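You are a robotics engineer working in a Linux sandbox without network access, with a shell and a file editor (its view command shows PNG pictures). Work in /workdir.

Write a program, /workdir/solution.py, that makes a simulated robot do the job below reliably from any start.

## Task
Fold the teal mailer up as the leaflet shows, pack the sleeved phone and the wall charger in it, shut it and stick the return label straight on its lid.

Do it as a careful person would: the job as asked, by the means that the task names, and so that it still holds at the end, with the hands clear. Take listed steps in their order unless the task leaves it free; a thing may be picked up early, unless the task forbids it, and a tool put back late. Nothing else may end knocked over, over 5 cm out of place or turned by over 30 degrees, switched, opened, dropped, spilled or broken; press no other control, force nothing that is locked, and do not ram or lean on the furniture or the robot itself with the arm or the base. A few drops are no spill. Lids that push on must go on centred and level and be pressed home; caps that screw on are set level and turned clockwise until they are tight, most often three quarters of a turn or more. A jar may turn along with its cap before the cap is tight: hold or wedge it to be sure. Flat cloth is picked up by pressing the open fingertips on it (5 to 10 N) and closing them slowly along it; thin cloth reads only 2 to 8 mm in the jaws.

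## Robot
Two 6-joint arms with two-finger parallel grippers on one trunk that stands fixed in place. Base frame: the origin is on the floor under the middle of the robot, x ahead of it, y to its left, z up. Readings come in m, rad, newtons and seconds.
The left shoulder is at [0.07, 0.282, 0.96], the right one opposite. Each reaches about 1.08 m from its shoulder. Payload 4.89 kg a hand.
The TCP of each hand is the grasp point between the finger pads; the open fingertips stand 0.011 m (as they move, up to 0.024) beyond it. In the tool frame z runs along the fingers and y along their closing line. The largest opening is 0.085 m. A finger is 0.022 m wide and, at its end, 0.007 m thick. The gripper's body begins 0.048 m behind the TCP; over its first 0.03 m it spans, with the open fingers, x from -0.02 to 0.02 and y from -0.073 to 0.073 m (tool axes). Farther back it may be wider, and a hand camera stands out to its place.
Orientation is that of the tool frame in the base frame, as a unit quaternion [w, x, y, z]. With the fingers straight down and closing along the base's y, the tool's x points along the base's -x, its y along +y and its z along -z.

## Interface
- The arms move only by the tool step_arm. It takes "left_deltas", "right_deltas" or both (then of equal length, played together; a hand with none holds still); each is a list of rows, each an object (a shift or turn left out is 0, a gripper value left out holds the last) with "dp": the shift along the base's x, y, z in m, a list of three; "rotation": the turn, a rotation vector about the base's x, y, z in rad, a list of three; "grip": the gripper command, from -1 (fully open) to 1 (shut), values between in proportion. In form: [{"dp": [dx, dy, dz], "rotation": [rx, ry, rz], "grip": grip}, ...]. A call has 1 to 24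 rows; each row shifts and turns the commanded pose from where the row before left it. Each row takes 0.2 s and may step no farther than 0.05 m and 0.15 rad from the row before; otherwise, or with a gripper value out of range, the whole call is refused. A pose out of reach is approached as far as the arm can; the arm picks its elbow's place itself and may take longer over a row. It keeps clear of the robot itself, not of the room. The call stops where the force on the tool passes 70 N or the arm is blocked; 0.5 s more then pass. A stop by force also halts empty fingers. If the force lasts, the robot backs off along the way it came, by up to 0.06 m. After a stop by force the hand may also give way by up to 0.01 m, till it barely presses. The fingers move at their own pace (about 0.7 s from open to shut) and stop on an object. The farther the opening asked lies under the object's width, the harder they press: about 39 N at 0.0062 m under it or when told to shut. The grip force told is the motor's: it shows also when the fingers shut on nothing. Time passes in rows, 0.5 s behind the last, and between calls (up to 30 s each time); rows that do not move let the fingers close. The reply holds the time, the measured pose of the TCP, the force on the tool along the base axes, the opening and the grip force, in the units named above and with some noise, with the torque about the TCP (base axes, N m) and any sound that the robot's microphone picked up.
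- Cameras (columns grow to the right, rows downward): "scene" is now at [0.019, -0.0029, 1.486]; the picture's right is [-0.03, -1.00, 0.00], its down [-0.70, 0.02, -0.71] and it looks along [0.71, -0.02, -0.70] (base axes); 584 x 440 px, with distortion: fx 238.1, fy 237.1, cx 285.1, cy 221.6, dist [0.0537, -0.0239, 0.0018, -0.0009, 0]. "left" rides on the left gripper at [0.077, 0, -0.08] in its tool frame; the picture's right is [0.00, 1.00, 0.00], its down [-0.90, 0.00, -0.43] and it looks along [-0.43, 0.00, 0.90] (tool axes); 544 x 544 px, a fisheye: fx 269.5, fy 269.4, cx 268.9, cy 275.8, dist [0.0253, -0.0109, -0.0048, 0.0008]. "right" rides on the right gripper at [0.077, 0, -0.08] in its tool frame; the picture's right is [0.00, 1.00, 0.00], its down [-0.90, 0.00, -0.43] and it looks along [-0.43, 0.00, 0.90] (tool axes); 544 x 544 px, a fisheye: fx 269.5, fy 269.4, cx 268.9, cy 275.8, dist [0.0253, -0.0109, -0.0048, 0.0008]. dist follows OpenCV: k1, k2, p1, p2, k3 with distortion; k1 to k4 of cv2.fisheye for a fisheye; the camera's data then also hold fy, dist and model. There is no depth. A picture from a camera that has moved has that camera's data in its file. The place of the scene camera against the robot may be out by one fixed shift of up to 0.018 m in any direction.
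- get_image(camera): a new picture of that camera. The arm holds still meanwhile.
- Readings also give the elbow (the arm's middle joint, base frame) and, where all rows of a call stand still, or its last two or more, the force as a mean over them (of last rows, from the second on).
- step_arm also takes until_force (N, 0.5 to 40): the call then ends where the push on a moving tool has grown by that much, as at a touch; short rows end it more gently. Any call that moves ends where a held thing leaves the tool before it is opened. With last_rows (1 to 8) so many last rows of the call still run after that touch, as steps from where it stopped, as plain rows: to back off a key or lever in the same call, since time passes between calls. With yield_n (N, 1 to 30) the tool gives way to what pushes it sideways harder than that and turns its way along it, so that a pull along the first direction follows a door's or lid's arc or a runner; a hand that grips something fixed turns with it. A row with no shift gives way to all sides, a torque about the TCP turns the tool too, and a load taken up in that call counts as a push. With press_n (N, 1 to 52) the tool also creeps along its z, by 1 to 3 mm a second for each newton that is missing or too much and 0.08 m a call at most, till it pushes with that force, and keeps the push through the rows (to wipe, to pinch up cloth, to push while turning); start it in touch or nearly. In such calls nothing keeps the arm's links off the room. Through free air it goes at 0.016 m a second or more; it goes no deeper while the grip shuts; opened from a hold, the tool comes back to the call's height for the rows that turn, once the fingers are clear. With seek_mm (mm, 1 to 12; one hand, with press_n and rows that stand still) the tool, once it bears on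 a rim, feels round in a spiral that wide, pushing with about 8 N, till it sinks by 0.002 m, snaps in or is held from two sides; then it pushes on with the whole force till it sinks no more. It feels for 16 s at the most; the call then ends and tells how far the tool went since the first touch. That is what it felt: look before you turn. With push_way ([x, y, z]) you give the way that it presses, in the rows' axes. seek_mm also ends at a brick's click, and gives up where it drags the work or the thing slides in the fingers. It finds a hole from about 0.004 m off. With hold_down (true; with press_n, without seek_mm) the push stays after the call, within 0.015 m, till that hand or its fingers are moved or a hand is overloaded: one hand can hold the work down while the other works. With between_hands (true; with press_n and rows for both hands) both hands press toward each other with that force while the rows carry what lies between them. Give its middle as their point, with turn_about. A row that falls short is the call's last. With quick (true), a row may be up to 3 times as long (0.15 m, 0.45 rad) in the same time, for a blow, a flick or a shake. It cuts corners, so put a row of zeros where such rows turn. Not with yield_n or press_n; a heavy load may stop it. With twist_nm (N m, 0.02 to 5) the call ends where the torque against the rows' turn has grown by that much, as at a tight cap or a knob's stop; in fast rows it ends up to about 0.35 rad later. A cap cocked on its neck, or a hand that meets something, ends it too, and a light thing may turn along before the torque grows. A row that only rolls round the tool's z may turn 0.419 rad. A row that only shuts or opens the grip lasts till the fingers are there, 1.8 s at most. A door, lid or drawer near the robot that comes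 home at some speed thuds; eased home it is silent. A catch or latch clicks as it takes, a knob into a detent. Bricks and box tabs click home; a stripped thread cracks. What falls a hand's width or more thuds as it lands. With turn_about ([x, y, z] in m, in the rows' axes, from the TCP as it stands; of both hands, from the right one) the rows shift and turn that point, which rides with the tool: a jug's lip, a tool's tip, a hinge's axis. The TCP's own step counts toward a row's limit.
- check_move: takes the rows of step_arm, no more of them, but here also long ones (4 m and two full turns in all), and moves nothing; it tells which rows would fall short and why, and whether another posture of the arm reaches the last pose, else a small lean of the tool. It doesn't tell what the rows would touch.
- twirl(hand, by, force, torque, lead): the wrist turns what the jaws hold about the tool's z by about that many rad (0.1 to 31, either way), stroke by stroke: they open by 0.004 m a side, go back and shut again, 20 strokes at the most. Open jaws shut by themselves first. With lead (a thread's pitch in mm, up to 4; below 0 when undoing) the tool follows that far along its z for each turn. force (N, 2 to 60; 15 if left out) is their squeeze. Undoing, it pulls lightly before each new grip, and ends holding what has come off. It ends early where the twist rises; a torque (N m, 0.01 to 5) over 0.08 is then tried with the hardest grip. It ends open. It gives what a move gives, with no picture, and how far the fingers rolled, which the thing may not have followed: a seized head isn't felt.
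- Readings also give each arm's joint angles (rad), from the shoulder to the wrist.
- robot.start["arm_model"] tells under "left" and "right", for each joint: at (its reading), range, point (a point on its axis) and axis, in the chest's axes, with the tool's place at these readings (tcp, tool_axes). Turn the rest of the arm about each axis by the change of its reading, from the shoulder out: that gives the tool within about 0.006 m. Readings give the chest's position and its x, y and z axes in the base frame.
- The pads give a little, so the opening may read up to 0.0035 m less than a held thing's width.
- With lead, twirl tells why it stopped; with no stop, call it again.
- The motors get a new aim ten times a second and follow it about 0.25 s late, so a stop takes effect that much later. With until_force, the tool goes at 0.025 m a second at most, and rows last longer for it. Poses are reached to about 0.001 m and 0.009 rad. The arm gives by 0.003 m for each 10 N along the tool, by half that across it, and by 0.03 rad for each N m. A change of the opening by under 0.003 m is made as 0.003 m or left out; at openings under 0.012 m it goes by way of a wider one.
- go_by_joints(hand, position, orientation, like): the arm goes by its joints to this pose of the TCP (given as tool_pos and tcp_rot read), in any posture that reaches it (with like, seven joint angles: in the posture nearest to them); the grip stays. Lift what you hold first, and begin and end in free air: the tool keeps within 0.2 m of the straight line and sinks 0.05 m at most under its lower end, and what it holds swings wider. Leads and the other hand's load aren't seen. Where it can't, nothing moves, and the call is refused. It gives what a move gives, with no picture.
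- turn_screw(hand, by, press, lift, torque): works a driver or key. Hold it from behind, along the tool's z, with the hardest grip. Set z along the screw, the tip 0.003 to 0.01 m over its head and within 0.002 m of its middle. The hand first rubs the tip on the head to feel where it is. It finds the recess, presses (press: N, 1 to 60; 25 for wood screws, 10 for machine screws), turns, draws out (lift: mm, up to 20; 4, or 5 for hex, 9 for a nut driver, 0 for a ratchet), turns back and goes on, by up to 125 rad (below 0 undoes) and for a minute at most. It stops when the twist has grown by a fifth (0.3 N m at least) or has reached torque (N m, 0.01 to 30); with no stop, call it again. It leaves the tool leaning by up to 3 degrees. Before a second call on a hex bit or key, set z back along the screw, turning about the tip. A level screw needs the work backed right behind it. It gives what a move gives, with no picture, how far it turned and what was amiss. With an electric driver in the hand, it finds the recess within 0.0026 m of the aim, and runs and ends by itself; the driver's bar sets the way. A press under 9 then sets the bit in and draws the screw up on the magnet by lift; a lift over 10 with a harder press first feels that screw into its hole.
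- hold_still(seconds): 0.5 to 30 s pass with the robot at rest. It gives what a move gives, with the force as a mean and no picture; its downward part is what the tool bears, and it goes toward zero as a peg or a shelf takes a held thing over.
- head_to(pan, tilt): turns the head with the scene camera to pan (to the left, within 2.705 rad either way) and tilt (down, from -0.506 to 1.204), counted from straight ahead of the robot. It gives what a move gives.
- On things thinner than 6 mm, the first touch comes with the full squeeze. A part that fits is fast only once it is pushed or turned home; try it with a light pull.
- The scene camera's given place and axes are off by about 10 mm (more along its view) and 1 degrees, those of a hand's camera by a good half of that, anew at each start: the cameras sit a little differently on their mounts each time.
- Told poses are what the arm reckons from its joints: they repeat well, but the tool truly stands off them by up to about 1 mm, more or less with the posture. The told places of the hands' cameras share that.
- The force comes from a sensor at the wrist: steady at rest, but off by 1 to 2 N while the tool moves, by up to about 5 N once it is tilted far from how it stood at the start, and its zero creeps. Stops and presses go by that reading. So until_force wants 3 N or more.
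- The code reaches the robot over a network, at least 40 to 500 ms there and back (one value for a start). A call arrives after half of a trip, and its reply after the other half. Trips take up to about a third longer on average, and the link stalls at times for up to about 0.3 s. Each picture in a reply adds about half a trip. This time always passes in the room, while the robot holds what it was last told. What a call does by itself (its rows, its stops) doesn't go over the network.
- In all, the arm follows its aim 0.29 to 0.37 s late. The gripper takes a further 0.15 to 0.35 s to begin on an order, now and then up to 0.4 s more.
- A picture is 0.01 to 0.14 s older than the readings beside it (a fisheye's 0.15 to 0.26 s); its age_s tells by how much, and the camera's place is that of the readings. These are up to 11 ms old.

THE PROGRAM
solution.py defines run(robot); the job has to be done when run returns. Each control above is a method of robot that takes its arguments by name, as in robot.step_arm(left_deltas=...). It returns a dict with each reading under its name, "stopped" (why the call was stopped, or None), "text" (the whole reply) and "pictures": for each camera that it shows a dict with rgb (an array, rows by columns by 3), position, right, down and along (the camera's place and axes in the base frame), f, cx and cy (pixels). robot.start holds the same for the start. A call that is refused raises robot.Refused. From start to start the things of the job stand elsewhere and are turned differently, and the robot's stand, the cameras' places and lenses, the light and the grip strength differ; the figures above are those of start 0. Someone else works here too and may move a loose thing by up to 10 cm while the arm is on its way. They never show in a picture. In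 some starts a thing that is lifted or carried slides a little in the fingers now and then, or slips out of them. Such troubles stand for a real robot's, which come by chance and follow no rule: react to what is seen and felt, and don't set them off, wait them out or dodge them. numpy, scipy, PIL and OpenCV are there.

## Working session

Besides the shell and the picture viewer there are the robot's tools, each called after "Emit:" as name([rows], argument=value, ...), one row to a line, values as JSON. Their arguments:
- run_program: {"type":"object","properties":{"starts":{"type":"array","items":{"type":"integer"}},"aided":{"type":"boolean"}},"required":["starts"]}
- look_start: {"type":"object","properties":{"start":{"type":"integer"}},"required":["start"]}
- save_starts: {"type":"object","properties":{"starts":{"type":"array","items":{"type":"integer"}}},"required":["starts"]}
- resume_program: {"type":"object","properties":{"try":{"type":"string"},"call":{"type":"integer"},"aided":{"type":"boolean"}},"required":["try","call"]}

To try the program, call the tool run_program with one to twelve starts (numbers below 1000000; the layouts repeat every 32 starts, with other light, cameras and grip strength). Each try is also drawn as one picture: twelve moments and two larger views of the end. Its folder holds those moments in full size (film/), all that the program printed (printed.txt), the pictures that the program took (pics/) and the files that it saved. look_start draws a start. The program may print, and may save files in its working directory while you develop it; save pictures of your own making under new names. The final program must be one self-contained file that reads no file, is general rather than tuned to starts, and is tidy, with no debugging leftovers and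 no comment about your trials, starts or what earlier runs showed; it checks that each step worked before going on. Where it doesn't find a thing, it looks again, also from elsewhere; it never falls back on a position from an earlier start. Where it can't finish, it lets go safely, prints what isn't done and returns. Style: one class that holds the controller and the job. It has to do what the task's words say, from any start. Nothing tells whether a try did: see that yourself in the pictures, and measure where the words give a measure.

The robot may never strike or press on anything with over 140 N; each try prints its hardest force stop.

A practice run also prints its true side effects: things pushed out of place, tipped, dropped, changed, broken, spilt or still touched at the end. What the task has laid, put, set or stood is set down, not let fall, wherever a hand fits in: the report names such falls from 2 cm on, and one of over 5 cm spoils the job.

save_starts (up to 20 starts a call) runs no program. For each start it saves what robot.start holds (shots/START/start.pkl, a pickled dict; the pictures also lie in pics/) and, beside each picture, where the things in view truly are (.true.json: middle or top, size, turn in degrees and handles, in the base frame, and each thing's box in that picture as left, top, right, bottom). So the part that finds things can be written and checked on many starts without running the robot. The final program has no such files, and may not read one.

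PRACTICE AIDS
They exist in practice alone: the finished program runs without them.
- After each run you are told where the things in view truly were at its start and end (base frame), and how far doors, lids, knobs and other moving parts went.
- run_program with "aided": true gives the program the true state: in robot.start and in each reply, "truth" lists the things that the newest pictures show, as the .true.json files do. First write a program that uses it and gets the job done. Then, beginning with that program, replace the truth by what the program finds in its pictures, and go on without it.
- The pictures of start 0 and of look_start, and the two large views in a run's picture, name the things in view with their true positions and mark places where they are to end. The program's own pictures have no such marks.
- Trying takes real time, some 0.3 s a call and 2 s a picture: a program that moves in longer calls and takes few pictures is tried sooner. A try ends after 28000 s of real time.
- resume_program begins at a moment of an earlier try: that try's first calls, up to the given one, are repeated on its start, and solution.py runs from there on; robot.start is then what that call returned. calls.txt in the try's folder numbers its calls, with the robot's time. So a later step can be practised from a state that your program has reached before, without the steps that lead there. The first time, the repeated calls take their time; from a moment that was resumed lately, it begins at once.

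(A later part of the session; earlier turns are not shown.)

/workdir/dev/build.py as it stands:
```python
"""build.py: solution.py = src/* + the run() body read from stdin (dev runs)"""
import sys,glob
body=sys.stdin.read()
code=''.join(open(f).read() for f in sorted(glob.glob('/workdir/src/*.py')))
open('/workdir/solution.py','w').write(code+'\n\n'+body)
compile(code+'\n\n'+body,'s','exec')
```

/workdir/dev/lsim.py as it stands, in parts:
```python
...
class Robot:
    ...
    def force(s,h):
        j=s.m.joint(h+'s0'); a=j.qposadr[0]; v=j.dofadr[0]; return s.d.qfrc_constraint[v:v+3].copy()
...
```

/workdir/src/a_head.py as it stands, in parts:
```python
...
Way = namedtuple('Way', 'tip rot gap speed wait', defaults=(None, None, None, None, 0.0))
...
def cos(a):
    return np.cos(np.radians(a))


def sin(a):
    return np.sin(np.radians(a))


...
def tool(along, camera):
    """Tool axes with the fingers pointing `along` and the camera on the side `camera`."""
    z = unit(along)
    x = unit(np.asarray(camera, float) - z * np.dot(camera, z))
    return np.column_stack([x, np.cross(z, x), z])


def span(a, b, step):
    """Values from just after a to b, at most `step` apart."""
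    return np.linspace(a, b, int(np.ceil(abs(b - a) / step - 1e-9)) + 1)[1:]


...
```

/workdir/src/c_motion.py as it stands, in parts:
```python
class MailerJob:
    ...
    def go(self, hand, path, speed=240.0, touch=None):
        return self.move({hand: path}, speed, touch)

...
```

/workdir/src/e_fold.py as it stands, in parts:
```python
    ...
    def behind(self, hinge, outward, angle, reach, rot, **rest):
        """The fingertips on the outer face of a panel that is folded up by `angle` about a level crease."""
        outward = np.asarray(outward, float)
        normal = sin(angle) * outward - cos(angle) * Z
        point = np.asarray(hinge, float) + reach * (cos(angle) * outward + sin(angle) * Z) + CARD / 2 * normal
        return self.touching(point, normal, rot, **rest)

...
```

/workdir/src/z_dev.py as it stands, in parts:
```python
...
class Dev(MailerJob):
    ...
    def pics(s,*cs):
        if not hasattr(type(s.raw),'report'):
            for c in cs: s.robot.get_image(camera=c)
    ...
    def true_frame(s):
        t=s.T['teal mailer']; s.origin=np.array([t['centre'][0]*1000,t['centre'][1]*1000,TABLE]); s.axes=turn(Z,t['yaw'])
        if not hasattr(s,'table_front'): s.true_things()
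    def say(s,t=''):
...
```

View /workdir/v/a.png

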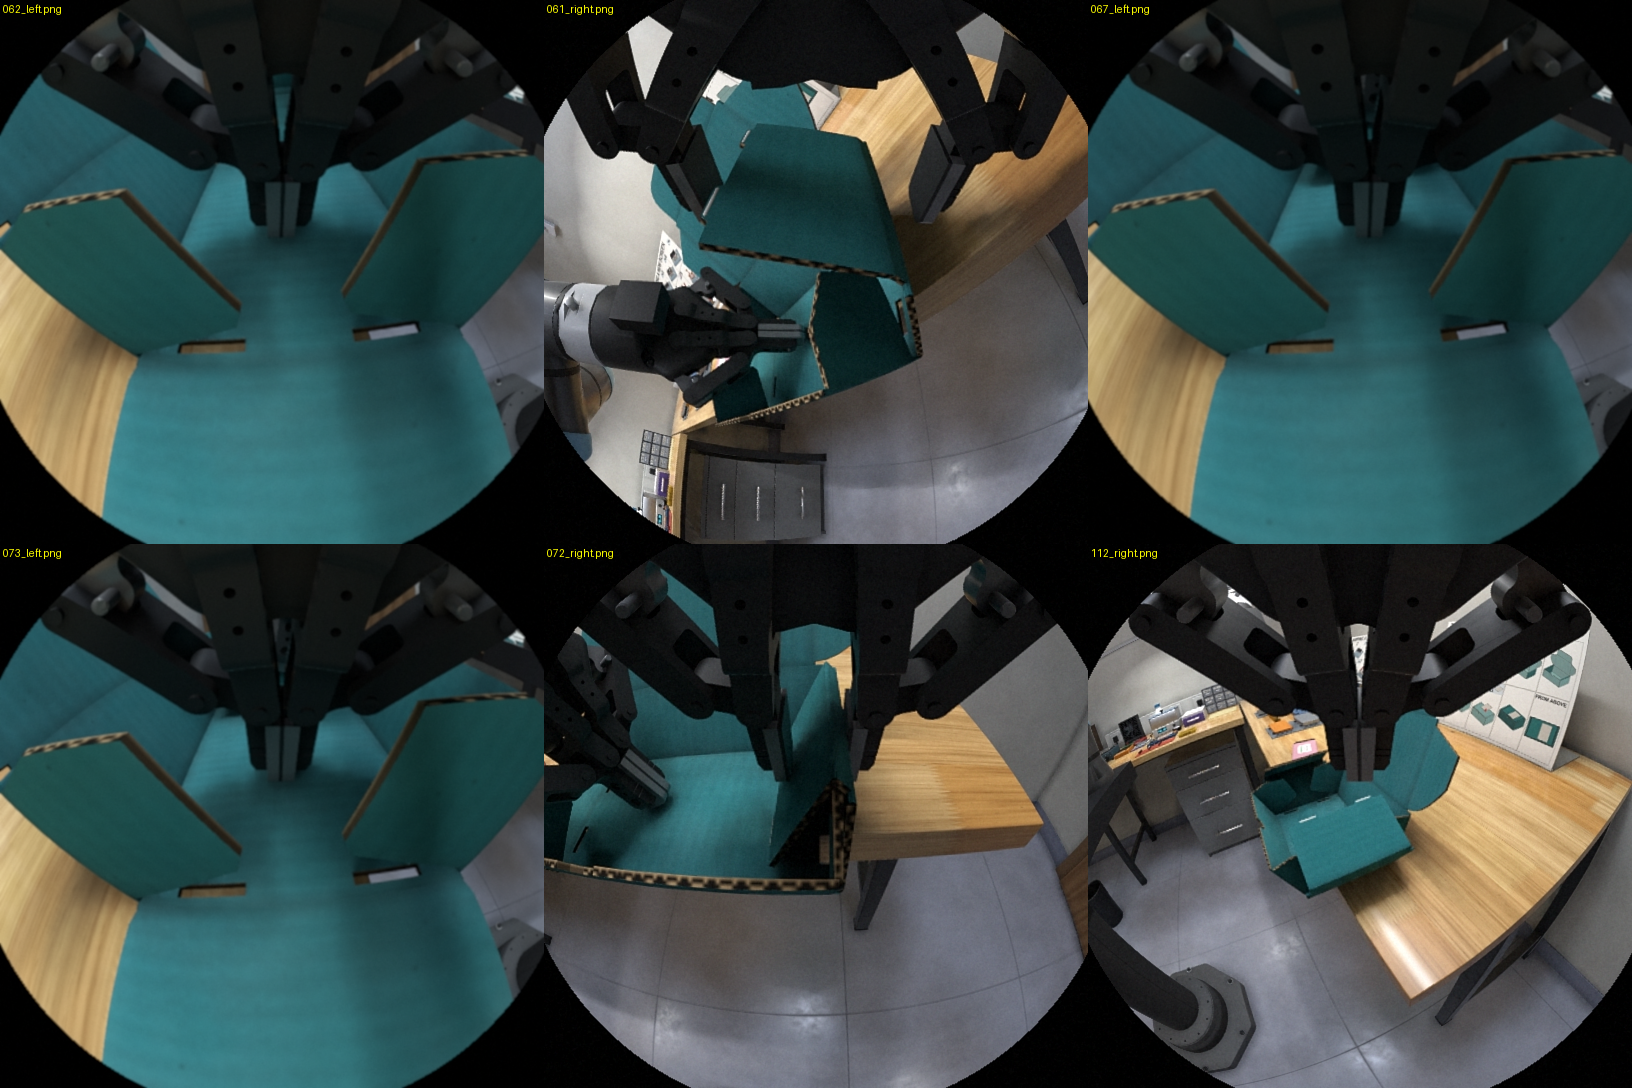

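View /workdir/runs/027_start0/film.png

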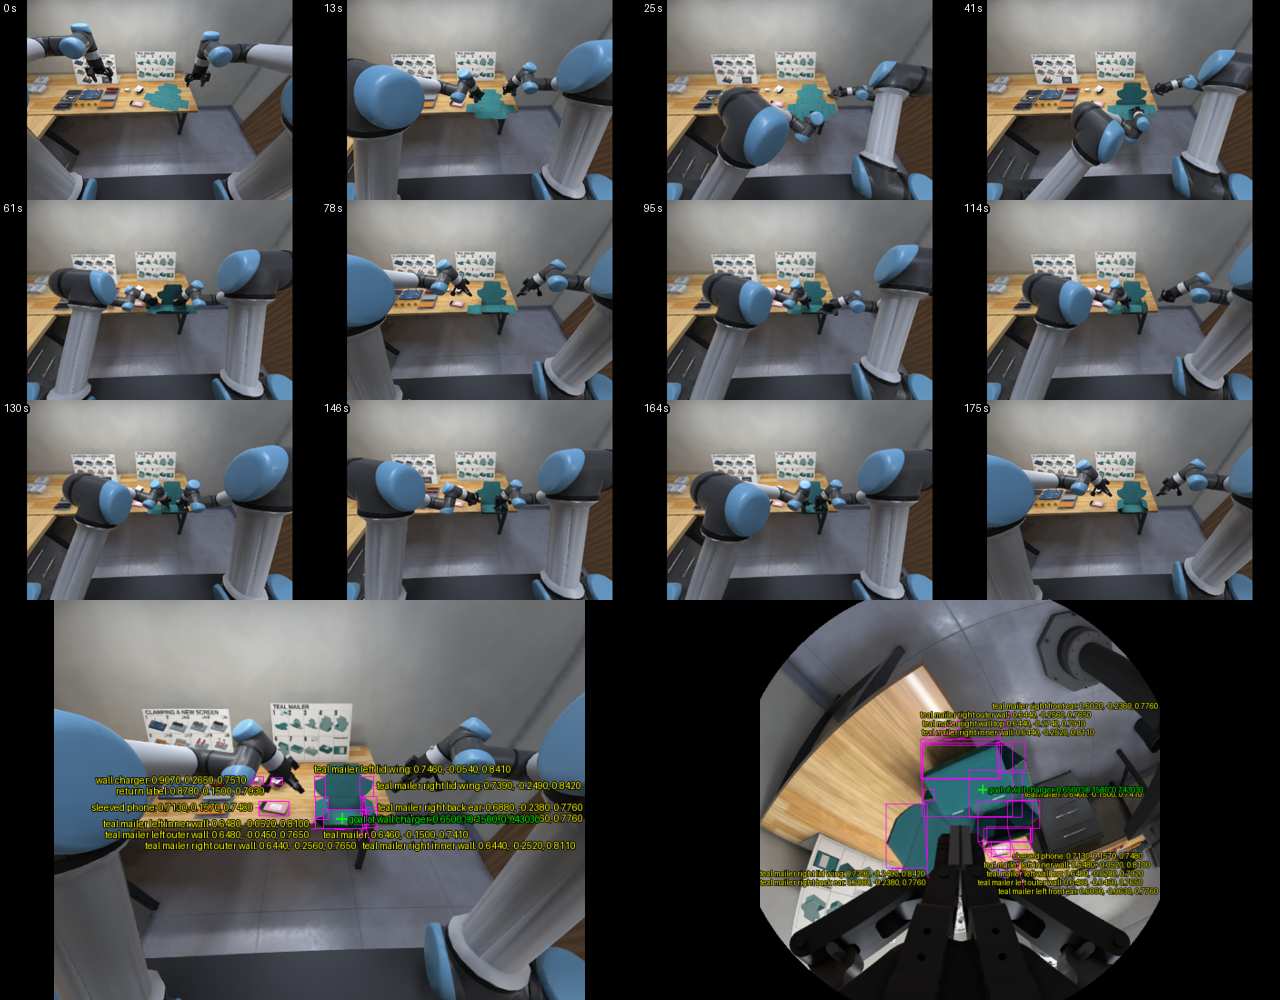

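```bash
cd /workdir && for r in 008 009 010 011 012 013 014 015 016; do echo "== $r"; cut -c1-170 runs/${r}_start0/printed.txt | grep -v '>>' | tail -32; done
```

```text
== 008
  11.8 above l:[-30.6  -0.1   3.3] F[-3.9 -3.4 14. ] w0.0 r:[226.2   0.5   3.8] F[-0.3  0.8  0.2] w0.0 
  13.2 table l:[-30.5  -0.1   3.3] F[-3.9 -3.2 14.4] w0.0 r:[226.2   0.7  -0.3] F[0.  0.9 0.2] w0.0 
  14.5 in l:[-30.5  -0.1   3.3] F[-3.9 -3.1 14. ] w0.0 r:[222.   -0.1  -0.4] F[0.4 0.8 0.9] w0.0 
  15.8 in l:[-30.6  -0.    3.3] F[-4.  -3.1 14.1] w0.0 r:[220.8   0.4  -0.2] F[0.2 0.7 0.2] w0.0 
  17.2 in l:[-30.6  -0.    3.3] F[-3.7 -3.1 14. ] w0.0 r:[220.8   0.4  -0.2] F[-0.2  0.6  0.3] w0.0 
  18.5 in l:[-30.5   0.1   3.3] F[-3.9 -2.9 13.9] w0.0 r:[219.8   0.2  -0.2] F[ 2.8 -0.1  0.5] w0.0 
  19.9 in l:[-30.5   0.1   3.3] F[-3.7 -2.8 14.1] w0.0 r:[219.8   0.2  -0.2] F[ 3.5 -0.2  0.8] w0.0 
  21.2 in l:[-30.5   0.1   3.3] F[-3.9 -2.8 14. ] w0.0 r:[219.7   0.2  -0.2] F[5.7 0.1 0.8] w0.0 
      pic ('right',)  box [0. 0. 1.] -109.0 0
  22.9 up l:[-30.5   0.1   3.3] F[-3.7 -2.7 13.8] w0.0 r:[219.8   0.4   0.6] F[6.2 0.  0.5] w0.0 
  24.5 up l:[-30.5   0.1   3.3] F[-3.6 -2.6 13.9] w0.0 r:[220.    0.5   2.7] F[ 5.8 -0.1  0.3] w0.0 rO=1
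  26.0 up l:[-30.5   0.1   3.3] F[-3.6 -2.7 14. ] w0.0 r:[219.8   0.3   5.5] F[7.3 0.8 0.2] w0.0 rI=1 rO=2 rT=1
  27.8 up l:[-30.5   0.2   3.3] F[-3.7 -2.7 14. ] w0.0 r:[219.3   0.4   9.9] F[7.  0.3 0.9] w0.0 rI=2 rO=2 rT=3
      pic ('right',) rI=2 rO=2 rT=3 box [0. 0. 1.] -109.0 0
== 009
   5.4 in l:[-50.2  35.9   3.6] F[0.5 0.1 8.8] w0.0 r:[  50.2 -119.2   -0.4] F[ 1.4 -3.3  2.9] w0.0 
   8.7 arc l:[-50.2  36.    3.6] F[0.5 0.3 8.4] w0.0 r:[ 49.5 -96.4  44.4] F[0.2 0.5 0.5] w0.0 F=1
  10.9 free l:[-50.2  36.    3.6] F[0.5 0.1 8.8] w0.0 r:[  49.5 -128.4   40. ] F[-0.4  0.4  1. ] w0.0 F=1
  14.6 at 90 20 l:[-51.   36.8   3.5] F[-1.1  2.   8.1] w0.0 r:[ 49.5 -65.7  19.9] F[-0.4  0.3 -0.3] w0.0 
  17.4 free l:[-51.   36.8   3.5] F[-1.1  1.9  7.9] w0.0 r:[  49.5 -120.7   50.2] F[-0.6  0.5  1. ] w0.0 
  20.5 at 90 10 l:[-51.   36.7   3.5] F[-0.9  1.7  8.2] w0.0 r:[ 49.8 -65.9  10. ] F[-0.7  0.4  1. ] w0.0 
  23.3 free l:[-51.   36.7   3.5] F[-0.8  1.5  8.1] w0.0 r:[  48.8 -120.8   50.1] F[-0.   0.6  0.5] w0.0 
  26.6 at 120 25 l:[-51.   36.7   3.5] F[-0.9  1.7  8.1] w0.0 r:[ 48.9 -52.2  25.3] F[-0.4  0.7  0.4] w0.0 
  29.4 free l:[-50.9  36.6   3.5] F[-0.8  1.7  8.1] w0.0 r:[  49.4 -120.5   49.9] F[-0.5  1.5  0.1] w0.0 
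  33.1 at 150 20 l:[-50.8  36.6   3.5] F[-0.6  1.4  8.3] w0.0 r:[ 49.6 -34.3  19.5] F[-0.2  1.2  0.6] w0.0 
  36.3 free l:[-50.8  36.6   3.5] F[-0.6  1.5  8.1] w0.0 r:[  49.4 -120.4   49.9] F[0.1 0.8 1. ] w0.0 
  40.6 at 168 12 l:[-50.8  36.5   3.5] F[-0.8  1.3  8.1] w0.0 r:[ 49.9 -21.4  12. ] F[-0.5  0.3  0.8] w0.0 
  44.0 free l:[-50.8  36.5   3.5] F[-0.6  1.4  8.1] w0.0 r:[  49.8 -120.3   50.3] F[0.1 0.7 0.2] w0.0 
  50.5 w l:[-50.8  36.5   3.5] F[-0.7  1.4  8.1] w0.0 r:[  49.8 -120.3   50.3] F[0.1 1.1 0.2] w0.0 
== 010
   7.6 in l:[-21.9  27.6 114.5] F[-0.1 -0.1  1. ] w14.4 r:[  25.  -117.4   -0.3] F[-0.2  0.2  0.2] w0.0 
  10.4 arc l:[-22.1  27.6 114.6] F[-0.1 -0.   0.8] w14.4 r:[ 25.1 -97.1  43.5] F[-0.1 -0.3  0.6] w0.0 
  12.3 free l:[-22.   27.5 114.6] F[-0.1  0.1  0.8] w14.4 r:[  25.1 -128.4   40.3] F[-0.3  1.1  0.4] w0.0 
== 011
   6.2 in l:[ 24.8 101.3   8.1] F[ 1.2 -0.3 12.1] w0.0 r:[  25.5 -119.5   -0.2] F[-0.1 -4.7  0.8] w0.0 
   8.9 arc l:[ 24.1 102.5   8. ] F[ 0.8  4.  11.7] w0.0 r:[ 25.1 -97.   43.7] F[-0.3  0.3  0.2] w0.0 
  10.9 free l:[ 24.1 102.5   8. ] F[ 0.8  4.  11.8] w0.0 r:[  25.  -128.7   40. ] F[-0.2  0.5  0.1] w0.0 
== 012
   6.0 in l:[ 24.9 100.    8.2] F[ 0.9 -3.7 10.4] w0.0 r:[  25.1 -124.2    0.1] F[-0.4  0.2  0.4] w0.0 
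   7.7 hold l:[ 24.9 100.2   7.9] F[  0.9 -10.5  29.9] w0.0 r:[  25.2 -124.7    0.5] F[-0.4  0.4  0.4] w0.0 
   9.3 in l:[ 25.  101.4   7.8] F[ 1.6 -6.1 28.8] w0.0 r:[  25.6 -119.5    0.3] F[-0.7 -6.6  2.4] w0.0 
  10.6 up l:[ 25.1 101.5   7.8] F[ 1.4 -5.8 28.8] w0.0 r:[  25.3 -119.2    0.8] F[ 0.6 -5.6  0.3] w0.0 B=0.3
  12.0 up l:[ 25.  101.7   7.8] F[ 1.4 -5.  28.7] w0.0 r:[  25.6 -119.     2.6] F[-0.3 -5.2  0.5] w0.0 B=0.9
  13.3 up l:[ 25.  101.8   7.8] F[ 1.3 -4.7 28.5] w0.0 r:[  25.1 -119.1    4.3] F[ 1.4 -4.8  0.6] w0.0 B=1.4
  14.7 up l:[ 25.1 101.9   7.8] F[ 1.2 -4.1 28.4] w0.0 r:[  25.3 -118.9    6.2] F[ 0.7 -5.2 -0.1] w0.0 B=2.0 F=0.3
  16.4 up l:[ 24.9 101.9   7.8] F[ 1.7 -4.  28.4] w0.0 r:[  25.5 -118.6    9. ] F[-1.1 -5.5 -0.2] w0.0 B=2.9 F=0.5 rO=0.3
  17.9 up l:[ 24.9 101.9   7.8] F[ 1.5 -3.7 28.6] w0.0 r:[  25.3 -118.3   12.6] F[-0.2 -7.9 -0.4] w0.0 B=3.9 F=1.2 rO=0.3
  19.7 up l:[ 24.9 101.9   7.8] F[ 1.7 -3.2 28.3] w0.0 r:[  25.5 -117.5   19.5] F[  1.3 -11.9   0.9] w0.0 B=5.8 F=2.5 rO=0.3
  21.4 up l:[ 24.9 102.4   7.8] F[ 2.6 -1.5 29.1] w0.0 r:[  25.5 -115.8   27.1] F[  0.6 -16.    2. ] w0.0 B=7.5 F=5.2 rO=0.3
      pic ('right',) B=7.5 F=5.2 rO=0.3 box [-0.   3.2  9. ] -109.0 8
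== 013
   6.0 in l:[-20.6  24.8   8.1] F[ 0.5 -1.5  4.7] w0.0 r:[ -20.4 -124.6   -0.2] F[-0.4  0.4  0.8] w0.0 
   7.5 hold l:[-20.6  24.8   7.6] F[ 0.8 -8.6 24.9] w0.0 r:[ -19.9 -125.1   -0.2] F[-0.2  0.5  0.4] w0.0 
   9.1 in l:[-21.2  26.1   7.5] F[ 0.2 -4.  23.8] w0.0 r:[ -20.2 -119.6    0.6] F[ 1.3 -6.1  2.6] w0.0 
  10.8 arc l:[-21.4  26.6   7.5] F[ 0.4 -2.9 23.9] w0.0 r:[ -20.1 -115.8   10.1] F[-0.4  0.2  0.5] w0.0 F=0.5
  12.6 arc l:[-21.4  26.6   7.5] F[ 0.2 -2.9 23.7] w0.0 r:[ -20.  -111.1   24.7] F[-0.1  0.7  0.1] w0.0 F=0.5
  14.5 arc l:[-21.4  26.6   7.5] F[ 0.5 -2.7 23.9] w0.0 r:[ -19.6 -100.    40.7] F[-0.4  0.5 -0.6] w0.0 F=0.5
  16.1 free l:[-21.4  26.6   7.5] F[ 0.2 -2.8 23.8] w0.0 r:[ -20.1 -128.8   39.8] F[-0.3  1.2  0.7] w0.0 F=0.5
== 014
   8.7 hold l:[-20.7  24.7   7.6] F[  1.1 -14.4  41.3] w0.0 r:[ -19.8 -125.6    0.2] F[-0.2  0.6  0.5] w0.0 
  10.8 in l:[-23.2  29.6   7.3] F[-2.2 -1.  43.1] w0.0 r:[ -25.7 -113.8    0.4] F[ -1.1 -10.9   0.2] w0.0 
  12.3 arc l:[-23.2  29.6   7.3] F[-2.  -0.6 42.9] w0.0 r:[ -25.5 -113.7    3.8] F[ -1.1 -10.3  -0.7] w0.0 F=3.6
  13.9 arc l:[-23.2  29.7   7.3] F[-2.1 -0.9 43.1] w0.0 r:[ -25.4 -112.9    9.1] F[ 0.6 -7.8 -1.1] w0.0 F=8.4
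  16.6 arc l:[-23.1  29.7   7.3] F[-2.  -1.  43.3] w0.0 r:[ -25.2 -107.2   24.4] F[-0.1  0.7 -0.1] w0.0 
  18.5 arc l:[-23.1  29.7   7.3] F[-1.9 -1.3 43.3] w0.0 r:[-25.4 -99.1  40.3] F[-0.8  0.7  0.2] w0.0 
  20.1 free l:[-23.1  29.7   7.3] F[-1.9 -1.2 43.3] w0.0 r:[ -24.9 -127.3   40.1] F[-0.3  1.5  0.7] w0.0 
== 015
   8.7 hold l:[-20.6  24.7   7.6] F[  1.  -13.3  37.7] w0.0 r:[ -19.8 -125.6    0.1] F[-0.2  0.6  0.5] w0.0 
  10.4 in l:[-22.7  28.4   7.4] F[-2.5 -1.7 38.1] w0.0 r:[ -25.6 -115.8    0.6] F[  0.3 -13.8   2.3] w0.0 
  11.9 lift l:[-22.7  28.5   7.4] F[-2.3 -1.7 37.9] w0.0 r:[ -25.6 -115.1    8.1] F[-1.2 -9.3 -0.4] w0.0 F=7.4
  13.2 lift l:[-22.7  28.5   7.4] F[-2.2 -2.1 38.1] w0.0 r:[ -25.1 -110.    19.2] F[-0.3  0.3  0.5] w0.0 
  14.5 lift l:[-22.7  28.5   7.4] F[-2.1 -2.1 38. ] w0.0 r:[ -24.8 -100.    27.9] F[-0.4 -0.1  0.7] w0.0 
== 016
   8.7 hold l:[-20.6  24.7   7.5] F[  1.1 -15.7  44.9] w0.0 r:[ -19.8 -125.7    0.2] F[-0.2  0.6  0.5] w0.0 
  10.6 in l:[-23.   29.8   7.5] F[-1.9 -3.1 49.7] w0.0 r:[ -25.4 -114.2    0.7] F[  0.1 -17.8   2.7] w0.0 
  11.6 lift l:[-23.9  31.6   8. ] F[ 1.2 -0.4  4.7] w0.0 r:[ -24.8 -111.3    0.8] F[-0.1 -0.6  0.8] w0.0 
  13.0 lift l:[-23.5  32.9   8.1] F[0.8 1.2 4.6] w0.0 r:[-25.3 -99.7   7.6] F[0.1 0.1 0. ] w0.0 F=1.3
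  14.3 lift l:[-23.7  32.6   8.1] F[1.  0.5 4.3] w0.0 r:[-24.8 -83.2  16. ] F[-0.5  0.   0.7] w0.0 F=1.3
```

```bash
cd /workdir && for r in 017 018 019 020 021 022; do echo "== $r"; cut -c1-190 runs/${r}_start0/printed.txt | grep -v '>>' | grep -v pic | tail -26; done
```

```text
== 017
   4.2 down l:[-373.  -253.2  304.7] F[-0.4 -0.   0.2] w85.1 r:[-0.  -0.2  2.5] F[-0.8  0.4  3.1] w85.1 
   6.1 drag l:[-373.1 -253.3  304.7] F[-0.1  0.1  0.1] w85.1 r:[ 21.  -58.9   2.6] F[-2.7  3.1  6.7] w85.5 
== 018
  10.0 drag l:[-406.8 -173.1  304.8] F[-0.   0.1 -0.1] w85.1 r:[ 15.6 -22.5   1.2] F[-3.   6.4 17.1] w88.2 
  18.6 in l:[-30.   26.4   7.8] F[1.6 1.9 8.8] w0.0 r:[ 50.2 -95.6 -20. ] F[ 0.8 -3.2 -0.7] w0.0 F=5.1
  20.1 up l:[-30.   27.7   9.5] F[ 2.2  4.7 10.3] w0.0 r:[ 50.3 -86.  -10.3] F[ 1.1 -3.5 -0.2] w0.0 B=3.2 F=9.7 lO=0.5
  21.6 up l:[-30.3  27.5  10.7] F[ 0.4  4.1 13.2] w0.0 r:[ 50.1 -85.3   0.1] F[-1.2 -0.2 -4.2] w0.0 B=6.0 F=11.4 lO=1.3
  23.2 up l:[-30.7  27.9  11.7] F[ 0.4  3.6 15.5] w0.0 r:[ 50.1 -85.5  11.3] F[-0.7  0.1 -4.1] w0.0 B=8.5 F=13.6 lO=1.7
  25.3 free l:[-30.9  25.6   7.8] F[-1.4 -0.7  9.6] w0.0 r:[  50.4 -135.2   12.5] F[-0.3  1.3 -0.6] w0.0 lO=0.6
== 019
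  18.1 in l:[-29.1 -17.9   7.4] F[-4.5 -4.3 29.3] w0.0 r:[ 50.1 -97.  -20. ] F[-0.9 -3.1 -0.6] w0.0 F=5.8
  20.6 t10 l:[-29.1 -17.8   7.4] F[-3.1 -4.5 30.1] w0.0 r:[  50.4 -100.1   -2.7] F[-0.5 -1.4 -3.7] w0.0 F=18.2
  22.0 t20 l:[-29.1 -17.8   7.4] F[-3.1 -4.4 30. ] w0.0 r:[ 50.1 -99.7   5. ] F[-0.7 -0.3 -3.9] w0.0 F=24.6
  23.3 t30 l:[-29.1 -17.8   7.4] F[-2.9 -4.5 30.2] w0.0 r:[ 50.  -98.3  13. ] F[-0.7 -0.5 -4.8] w0.0 F=31.4
  25.1 free l:[-29.  -17.8   7.4] F[-2.9 -4.3 30. ] w0.0 r:[  49.5 -125.2    9.9] F[-0.7  1.2 -0.4] w0.0 F=11.6
  27.8 t30 l:[-29.  -17.7   7.4] F[-2.8 -4.4 30.2] w0.0 r:[ 49.6 -98.5  13.2] F[-0.6  0.1 -3.9] w0.0 F=31.5
  29.3 t45 l:[-29.  -17.7   7.4] F[-2.8 -4.3 29.8] w0.0 r:[ 50.  -93.6  23.9] F[-0.5 -0.1 -6.1] w0.0 F=43.1
  30.9 t60 l:[-29.  -17.7   7.4] F[-2.6 -4.  30. ] w0.0 r:[ 49.9 -86.1  34.1] F[-0.6 -0.9 -4.3] w0.0 F=57.7
  32.4 t45 l:[-28.9 -17.7   7.4] F[-2.7 -3.8 30.1] w0.0 r:[ 49.6 -93.8  24.4] F[-0.8 -0.6 -1.4] w0.0 F=43.3
  34.0 t30 l:[-28.9 -17.6   7.4] F[-2.5 -3.9 29.6] w0.0 r:[ 50.  -98.   12.5] F[-0.9  0.4 -0.5] w0.0 F=31.4
  35.5 t10 l:[-28.9 -17.6   7.4] F[-2.5 -3.7 29.6] w0.0 r:[ 49.8 -99.1  -3.2] F[-1.   0.6  0.3] w0.0 F=26.8
  37.9 t60 l:[-28.9 -17.6   7.4] F[-2.4 -3.6 29.6] w0.0 r:[ 49.8 -85.7  34.2] F[ 0.4 -1.  -3.3] w0.0 F=57.9
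  39.4 t75 l:[-28.9 -17.6   7.4] F[-2.1 -3.3 29.5] w0.0 r:[ 49.8 -75.4  41.9] F[-1.2 -2.9 -3.9] w0.0 F=72.3
  41.0 t90 l:[-28.8 -17.4   7.4] F[-2.3 -3.2 29.6] w0.0 r:[ 49.7 -62.   46.9] F[-0.4 -1.7 -2.5] w0.0 F=87.4
  42.5 t105 l:[-29.3 -15.7   7.4] F[-2.6  3.2 27.6] w0.0 r:[ 49.5 -48.6  48. ] F[ 0.6 -6.5 -0.2] w0.0 F=94.9
  45.1 held l:[-29.3 -15.8   7.4] F[-2.5  3.5 27.6] w0.0 r:[ 49.6 -48.3  48. ] F[ 0.8 -6.1 -0.1] w0.0 F=94.9
  46.6 t90 l:[-29.3 -15.7   7.4] F[-2.8  2.5 28.5] w0.0 r:[ 50.  -61.4  46.4] F[-1.  -0.8 -0.1] w0.0 F=81.4
  48.2 t75 l:[-29.2 -15.7   7.4] F[-2.7  2.2 28.4] w0.0 r:[ 49.9 -74.7  41.5] F[-1.3 -0.  -0.8] w0.0 F=66.4
  49.7 t60 l:[-29.2 -15.7   7.4] F[-2.6  2.3 28.2] w0.0 r:[ 50.  -85.4  34.3] F[-1.   1.5 -0.4] w0.0 F=52.7
  51.3 t45 l:[-29.2 -15.8   7.4] F[-2.5  2.4 28.6] w0.0 r:[ 50.1 -93.2  24.1] F[-1.3  1.   0. ] w0.0 F=52.2
  52.8 t30 l:[-29.2 -15.7   7.3] F[-2.5  2.2 28.4] w0.0 r:[ 49.7 -98.2  12.6] F[-0.   0.8 -0.3] w0.0 F=52.2
  55.4 rest l:[-29.2 -15.8   7.4] F[-2.6  2.1 28.6] w0.0 r:[ 49.6 -98.1  12.7] F[-0.3  1.1 -0.2] w0.0 F=52.2
== 020
  49.0 in l:[-27.6  33.6   7.1] F[ -5.6 -16.9  50.6] w0.0 r:[ 47.4 -69.4  46.5] F[-0.6  0.4 -0.7] w0.0 F=52.0
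  52.3 t90 l:[-27.5  33.7   7.1] F[ -5.6 -17.   51.1] w0.0 r:[ 19.8 -61.7  47.1] F[-0.7  0.8 -1.1] w0.0 F=52.0
  54.1 t120 l:[-27.6  34.8   7.3] F[ -5.3 -12.9  49.8] w0.0 r:[ 19.1 -36.1  49.1] F[ 0.7 -8.6 11.6] w0.0 F=57.2
  56.5 free l:[-27.6  34.8   7.3] F[ -5.1 -13.9  50.6] w0.0 r:[ 20.9 -85.7  24.9] F[-0.8  1.  -0.3] w0.0 F=45.5
  59.2 t135 l:[-27.9  36.2   7.3] F[-4.1 -6.5 46.8] w0.0 r:[ 19.3 -30.5  52.9] F[  4.1 -26.5  36.9] w0.0 F=57.2
  61.8 free l:[-30.2  41.2   7.5] F[-7.8  3.9 46.4] w0.0 r:[ 20.5 -73.6  19.1] F[-0.2  1.2  0. ] w0.0 F=40.8
  64.5 t148 l:[-30.2  41.4   7.6] F[-7.4  7.9 43.2] w0.0 r:[ 20.2 -27.8  46.1] F[  7.1 -35.   37.2] w0.0 F=47.3
  67.3 free l:[-32.5  44.6   7.2] F[-11.7  12.7  44.6] w0.0 r:[ 19.8 -63.   25.1] F[-0.6  1.  -0.4] w0.0 F=40.7
  72.9 rest l:[-32.2  44.4   7.2] F[-11.3  12.1  44.6] w0.0 r:[ 19.8 -63.   25.1] F[-0.6  0.9 -0.4] w0.0 F=40.7
== 021
  19.2 in l:[-29.2  31.7   7.4] F[-3.4 -6.5 33.1] w0.0 r:[ 40.  -96.8 -20. ] F[-0.4 -2.7 -0.4] w0.0 F=4.7
  22.1 t90 l:[-28.8  32.6   7.4] F[-2.6 -3.2 31.3] w0.0 r:[ 39.8 -62.4  47.2] F[-0.9 -2.7 -2.8] w0.0 F=84.6 lO=0.5 rO=0.5
  23.9 t120 l:[-28.8  32.6   7.4] F[-2.5 -3.  31.3] w0.0 r:[ 39.  -34.4  44.1] F[-2.2 -2.3 -0.4] w0.0 F=114.0 lO=0.5 rO=0.5
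  27.2 free l:[-28.8  32.7   7.4] F[-2.4 -3.  31.6] w0.0 r:[ 39.  -88.9  31.6] F[-0.9  0.7 -0.6] w0.0 F=57.5 lO=0.5 rO=0.5
  29.7 t135 l:[-28.8  32.8   7.5] F[-2.2 -2.7 31.4] w0.0 r:[ 39.5 -22.9  36. ] F[-1.7 -1.2  1.3] w0.0 F=128.8 lO=0.4 rO=0.4
  32.1 free l:[-28.7  32.8   7.5] F[-2.4 -2.8 31.4] w0.0 r:[ 39.2 -82.5  37.9] F[-0.5  1.3 -0.5] w0.0 F=65.9 lO=0.4 rO=0.4
  34.8 t150 l:[-28.7  32.8   7.4] F[-1.9 -1.8 31. ] w0.0 r:[ 39.6 -18.2  31.6] F[-0.1 -5.2  6.9] w0.0 F=138.1 lFE=-6.4 rFE=-6.4
  37.4 free l:[-28.7  32.8   7.5] F[-2.1 -2.3 31.5] w0.0 r:[ 39.6 -74.8  42.2] F[-0.3  2.  -0.4] w0.0 F=72.9 lFE=-0.9 rFE=-0.9
  44.2 rest l:[-29.7  30.4  29.6] F[ 0.3 -0.4  0.1] w0.0 r:[ 39.5 -73.8  41.9] F[-0.3  1.7 -0.3] w0.0 F=72.9 lFE=-0.9 rFE=-0.9
== 022
  45.8 in l:[-29.4  30.5   7.6] F[-3.9 -5.3 19.5] w0.0 r:[ 37.5 -77.1  42. ] F[-0.4  1.7  0.1] w0.0 F=72.9 lFE=-0.9 rFE=-0.9
  48.1 t138 l:[-29.3  30.9   7.6] F[-2.5 -3.4 19.2] w0.0 r:[ 40.1 -22.3  34.7] F[ 0.  -1.4  1.3] w0.0 F=131.9 lFE=-0.9 rFE=-0.9
  50.3 free l:[-29.2  30.9   7.6] F[-2.6 -3.5 19.3] w0.0 r:[ 39.8 -74.9  42.5] F[-1.2  1.3 -0.5] w0.0 F=73.8 lFE=-0.9 rFE=-0.9
  52.4 t138 l:[-29.2  31.    7.6] F[-2.5 -3.2 19.4] w0.0 r:[ 39.9 -22.   35.2] F[ 0.2 -1.   2. ] w0.0 F=131.7 lFE=-0.9 rFE=-0.9
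  54.5 free l:[-29.2  31.    7.6] F[-2.3 -3.1 19.5] w0.0 r:[ 39.5 -74.7  42.9] F[-0.2  1.5  0.1] w0.0 F=74.4 lFE=-0.9 rFE=-0.9
  56.7 t138 l:[-29.2  31.    7.6] F[-2.3 -3.2 19.5] w0.0 r:[ 39.8 -22.4  35.1] F[-1.5 -1.2  1.9] w0.0 F=131.5 lFE=-0.9 rFE=-0.9
  60.3 held 3 l:[-29.1  31.    7.6] F[-2.  -2.8 19.5] w0.0 r:[ 39.8 -22.4  35.1] F[-1.4 -0.4  2.1] w0.0 F=131.5 lFE=-0.9 rFE=-0.9
  62.4 free l:[-29.1  31.1   7.6] F[-2.3 -3.  19.3] w0.0 r:[ 40.5 -74.9  42.8] F[-1.   1.3 -0.2] w0.0 F=75.2 lFE=-0.9 rFE=-0.9
  64.5 t138 l:[-29.1  31.1   7.6] F[-2.  -2.6 19.2] w0.0 r:[ 39.6 -22.   34.9] F[-1.5 -2.7  2.1] w0.0 F=132.0 lFE=-0.9 rFE=-0.9
  75.2 held 10 l:[-29.1  31.3   7.8] F[-1.7 -2.3 19.1] w0.0 r:[ 39.7 -21.8  34.9] F[-1.  -1.7  2.4] w0.0 F=132.0 lFE=-0.9 rFE=-0.9
  77.3 free l:[-29.1  31.3   7.8] F[-2.  -2.2 19.3] w0.0 r:[ 40.7 -75.   42.7] F[-0.2  1.1 -0.6] w0.0 F=76.0 lFE=-0.9 rFE=-0.9
  79.5 t138 l:[-29.1  31.3   7.8] F[-1.8 -2.2 19. ] w0.0 r:[ 40.  -22.2  35. ] F[-1.7 -0.8  2.2] w0.0 F=131.7 lFE=-0.9 rFE=-0.9
 105.0 held 25 l:[-28.9  31.5   7.8] F[-1.4 -1.4 18.7] w0.0 r:[ 40.2 -22.1  35. ] F[-1.3 -0.1  2.4] w0.0 F=131.7 lFE=-0.9 rFE=-0.9
 107.2 free l:[-28.9  31.6   7.8] F[-1.3 -1.7 19. ] w0.0 r:[ 39.8 -75.2  42.7] F[-0.6  0.9 -0.4] w0.0 F=76.0 lFE=-0.9 rFE=-0.9
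 119.1 rest l:[-30.6  29.8  30.2] F[0.4 0.2 0.2] w0.0 r:[ 39.8 -74.8  42.4] F[-0.7  0.8 -0.4] w0.0 F=75.9 lFE=-0.9 rFE=-0.9
```

```bash
cd /workdir && python3 dev/build.py <<'EOF'
def run(robot):
    j=Dev(robot); j.pics('scene'); j.true_frame(); j.table_front=630
    j.say('start')
    def under_wall(angle):
        pitch = np.interp(angle, [0, 60,140,170], [48, 41,41,60])
        return j.behind([-35, -52.5, 1.5], -Y, angle, 45, tool([0, cos(pitch), -sin(pitch)], -Y))
    for top in (152,160,168,176,184):
        j.go('left',[under_wall(a) for a in span(120,top,8)]+[Way(wait=2.0)],70)
        j.say('over %d'%top)
        if np.linalg.norm(j.force('left'))>45: break
        j.go('left',[under_wall(a) for a in span(top,66,25)]+[Way(wait=1.0)],150)
        j.say('free')
        j.go('left',[under_wall(a) for a in span(66,120,25)],150)
    j.go('left',[under_wall(a) for a in span(120,66,25)]+[Way(wait=1.0)],150)
    j.say('free')
    j.pics('left','right')
EOF
```

```text
(no output)
```

Emit:
resume_program(try="027_start0", call=23, aided=true)

```text
start 0: the program ran to its end; ended at 98 s after 19 calls; force stops 0; side effects: rp box is still touched; picture: runs/028_start0/film.png
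truly, at the start (base frame, m): teal mailer middle [0.759, -0.109, 0.741], turned -109.0 degrees; sleeved phone middle [0.713, 0.157, 0.748], turned 75.0 degrees; teal mailer inside top [0.763, -0.111, 0.743], turned -109.0 degrees; wall charger middle [0.907, 0.265, 0.751], turned -97.0 degrees; return label middle [0.878, 0.15, 0.793], turned -120.0 degrees; teal mailer right front ear middle [0.648, -0.186, 0.741], turned to -0.0 degrees (shut 90.0, open 0.0); teal mailer right inner wall middle [0.701, -0.281, 0.741], turned to 0.0 degrees (shut 90.0, open 0.0); teal mailer right wall top middle [0.711, -0.251, 0.741], turned to 0.0 degrees (shut 90.0, open 0.0); teal mailer right outer wall middle [0.721, -0.221, 0.741], turned to -0.0 degrees (shut 90.0, open 0.0); orange silicone pad middle [0.707, 0.423, 0.753], turned -90.0 degrees; teal mailer right back ear middle [0.8, -0.237, 0.741], turned to 0.0 degrees (shut 90.0, open 0.0); teal mailer front wall middle [0.682, -0.083, 0.741], turned to 0.0 degrees (shut 90.0, open 0.0); pressure plate middle [0.795, 0.423, 0.755], turned -90.0 degrees; grey press parts mat middle [0.811, 0.423, 0.745], turned -90.0 degrees; brass thumb nut middle [0.717, 0.524, 0.748], turned -90.0 degrees; teal mailer back wall middle [0.836, -0.135, 0.741], turned to -0.0 degrees (shut 90.0, open 0.0)
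truly, at the end (base frame, m): teal mailer middle [0.648, -0.15, 0.741], turned -93.0 degrees; sleeved phone middle [0.713, 0.157, 0.748], turned 75.0 degrees; teal mailer inside top [0.652, -0.15, 0.743], turned -93.0 degrees; wall charger middle [0.907, 0.265, 0.751], turned -97.0 degrees; return label middle [0.878, 0.15, 0.793], turned -120.0 degrees; teal mailer back wall middle [0.71, -0.154, 0.769], turned to 70.7 degrees (shut 90.0, open 0.0); teal mailer front wall middle [0.599, -0.147, 0.77], turned to 95.9 degrees (shut 90.0, open 0.0); teal mailer left front ear middle [0.589, -0.045, 0.771], turned to -43.5 degrees (shut 90.0, open 0.0); teal mailer right back ear middle [0.703, -0.261, 0.768], turned to -0.0 degrees (shut 90.0, open 0.0); teal mailer right outer wall middle [0.641, -0.267, 0.742], turned to 0.0 degrees (shut 90.0, open 0.0); teal mailer lid middle [0.736, -0.155, 0.845], turned to 1.1 degrees (shut 90.0, open 0.0); teal mailer right front ear middle [0.577, -0.248, 0.771], turned to -43.5 degrees (shut 90.0, open 0.0); teal mailer right lid wing middle [0.727, -0.252, 0.846], turned to 9.5 degrees (shut 90.0, open 0.0); teal mailer right wall top middle [0.64, -0.3, 0.742], turned to 0.0 degrees (shut 90.0, open 0.0); teal mailer left outer wall middle [0.655, -0.033, 0.742], turned to 0.1 degrees (shut 90.0, open 0.0); teal mailer left back ear middle [0.716, -0.046, 0.768], turned to 0.0 degrees (shut 90.0, open 0.0)
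truly, parts that move: teal mailer right front ear turns from 90 (shut) to 0 (open) degrees: -0 at the start, -78.9 to -0 on the way, -43.5 at the end; teal mailer right inner wall turns from 90 (shut) to 0 (open) degrees: 0 at the start, 0 to 0 on the way, 0 at the end; teal mailer right wall top turns from 90 (shut) to 0 (open) degrees: 0 at the start, 0 to 0 on the way, 0 at the end; teal mailer right outer wall turns from 90 (shut) to 0 (open) degrees: -0 at the start, -0 to -0 on the way, 0 at the end; teal mailer right back ear turns from 90 (shut) to 0 (open) degrees: 0 at the start, 0 to 0 on the way, -0 at the end; teal mailer front wall turns from 90 (shut) to 0 (open) degrees: 0 at the start, -0.6 to 161.4 on the way, 95.9 at the end; teal mailer back wall turns from 90 (shut) to 0 (open) degrees: -0 at the start, -0.4 to 131.8 on the way, 70.7 at the end; teal mailer left outer wall turns from 90 (shut) to 0 (open) degrees: -0 at the start, -0 to 0.1 on the way, 0.1 at the end
 53.1 #1 start: F=136 B=71 lFE=-2 rFE=-2 Lid=1 rW=10 box(0 0 y0 t0) l(-35 -21 35)F(-1 -5 4)w0 r(22 25 5)F(1 -0 23)w0
 56.8 #2 over 152: F=144 lFE=-21 rFE=-21 box(-0 1 y0 t0) l(-35 -16 29)F(-3 -9 10)w0 r(22 26 5)F(1 1 22)w0
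 59.3 #3 free: F=83 lFE=-6 rFE=-6 box(-0 1 y0 t0) l(-35 -80 36)F(1 -1 0)w0 r(22 26 5)F(1 0 23)w0
 64.4 #5 over 160: F=148 lFE=-32 rFE=-32 box(-0 2 y-1 t0) l(-35 -15 26)F(-2 -13 13)w0 r(22 26 5)F(1 3 22)w0
 67.3 #6 free: F=86 lFE=-13 rFE=-13 box(-0 2 y-1 t0) l(-35 -80 35)F(0 -1 0)w0 r(22 26 5)F(1 2 22)w0
 72.7 #8 over 168: F=158 lFE=-69 rFE=-69 box(-0 3 y-1 t0) l(-34 -11 20)F(-2 -11 12)w0 r(22 27 5)F(1 4 22)w0
 75.6 #9 free: F=91 lFE=-34 rFE=-34 box(-0 3 y-1 t0) l(-35 -80 35)F(1 -1 0)w0 r(22 27 5)F(1 4 22)w0
 81.1 #11 over 176: F=160 lFE=-76 rFE=-76 box(-0 3 y-1 t0) l(-34 -11 18)F(-3 -15 20)w0 r(22 27 5)F(1 5 21)w0
 84.2 #12 free: F=94 lFE=-40 rFE=-40 box(-0 3 y-1 t0) l(-34 -80 35)F(1 -1 -0)w0 r(22 27 5)F(1 4 22)w0
 90.9 #14 over 184: F=161 lFE=-79 rFE=-79 box(-0 3 y-1 t0) l(-34 -9 18)F(-6 -20 28)w0 r(22 27 5)F(1 6 20)w0
 93.8 #15 resync left [-2.3  1.1  2.5]: F=96 lFE=-44 rFE=-44 box(-0 3 y-1 t0) l(-34 -79 36)F(0 -1 -0)w0 r(22 27 5)F(1 4 22)w0
 93.8 #15 free:  box(-0 3 y-1 t0) l(-34 -79 36)F(0 -1 -0)w0 r(22 27 5)F(1 4 22)w0
 97.5 #17 free:  box(-0 3 y-1 t0) l(-35 -81 38)F(0 -0 -0)w0 r(22 27 5)F(1 4 22)w0
```

```bash
cd /workdir
cat dev/geo.py; tail -22 runs/028_start0/calls.txt
```

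```text
import numpy as np
# name: parent, point on the crease, axis (positive = folding up and in), outline (mm, flat blank)
def rect(x0,x1,y0,y1): return [(x0,y0),(x1,y0),(x1,y1),(x0,y1)]
PANELS={'base':dict(parent=None,poly=rect(-88,88,-52.5,52.5))}
def add(n,parent,pt,ax,poly): PANELS[n]=dict(parent=parent,pt=pt,ax=ax,poly=poly)
add('F','base',(0,-52.5),(-1,0),rect(-84.7,84.7,-110,-52.5))
add('B','base',(0,52.5),(1,0),rect(-84.7,84.7,52.5,111))
add('Lid','B',(0,111),(1,0),rect(-77,77,111,212))
add('Tuck','Lid',(0,212),(1,0),[(-71,212),(71,212),(71,248),(67,258),(57,263),(-57,263),(-67,258),(-71,248)])
for S,s in(('l',-1),('r',1)):
    m=lambda P:[(s*x,y) for x,y in P]
    ear=[(84.7,55.5),(128,55.5),(131.5,59),(131.5,93),(110,107),(84.7,108)]
    add(S+'FE','F',(s*84.7,0),(0,-s),m([(x,-y) for x,y in ear]))
    add(S+'BE','B',(s*84.7,0),(0,-s),m(ear))
    add(S+'O','base',(s*88,0),(0,-s),m(rect(88,146.5,-52.5,52.5)))
    add(S+'T',S+'O',(s*146.5,0),(0,-s),m(rect(146.5,153,-52.5,52.5)))
    add(S+'I',S+'T',(s*153,0),(0,-s),m([(153,-49),(209,-46),(209,46),(153,49)]))
    add(S+'W','Lid',(s*77,0),(0,-s),m([(77,113),(92,116),(108,127),(119,141),(125,155),(125,187),(77,204)]))
21 45.4 s step_arm
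22 51.0 s step_arm
23 53.1 s step_arm
24 53.2 s get_image
25 56.8 s step_arm
26 59.3 s step_arm
27 60.7 s step_arm
28 64.4 s step_arm
29 67.3 s step_arm
30 68.7 s step_arm
31 72.7 s step_arm
32 75.6 s step_arm
33 76.9 s step_arm
34 81.1 s step_arm
35 84.2 s step_arm
36 86.5 s step_arm
37 90.9 s step_arm
38 93.8 s step_arm
39 95.2 s step_arm
40 97.5 s step_arm
41 97.6 s get_image
42 97.7 s get_image
```

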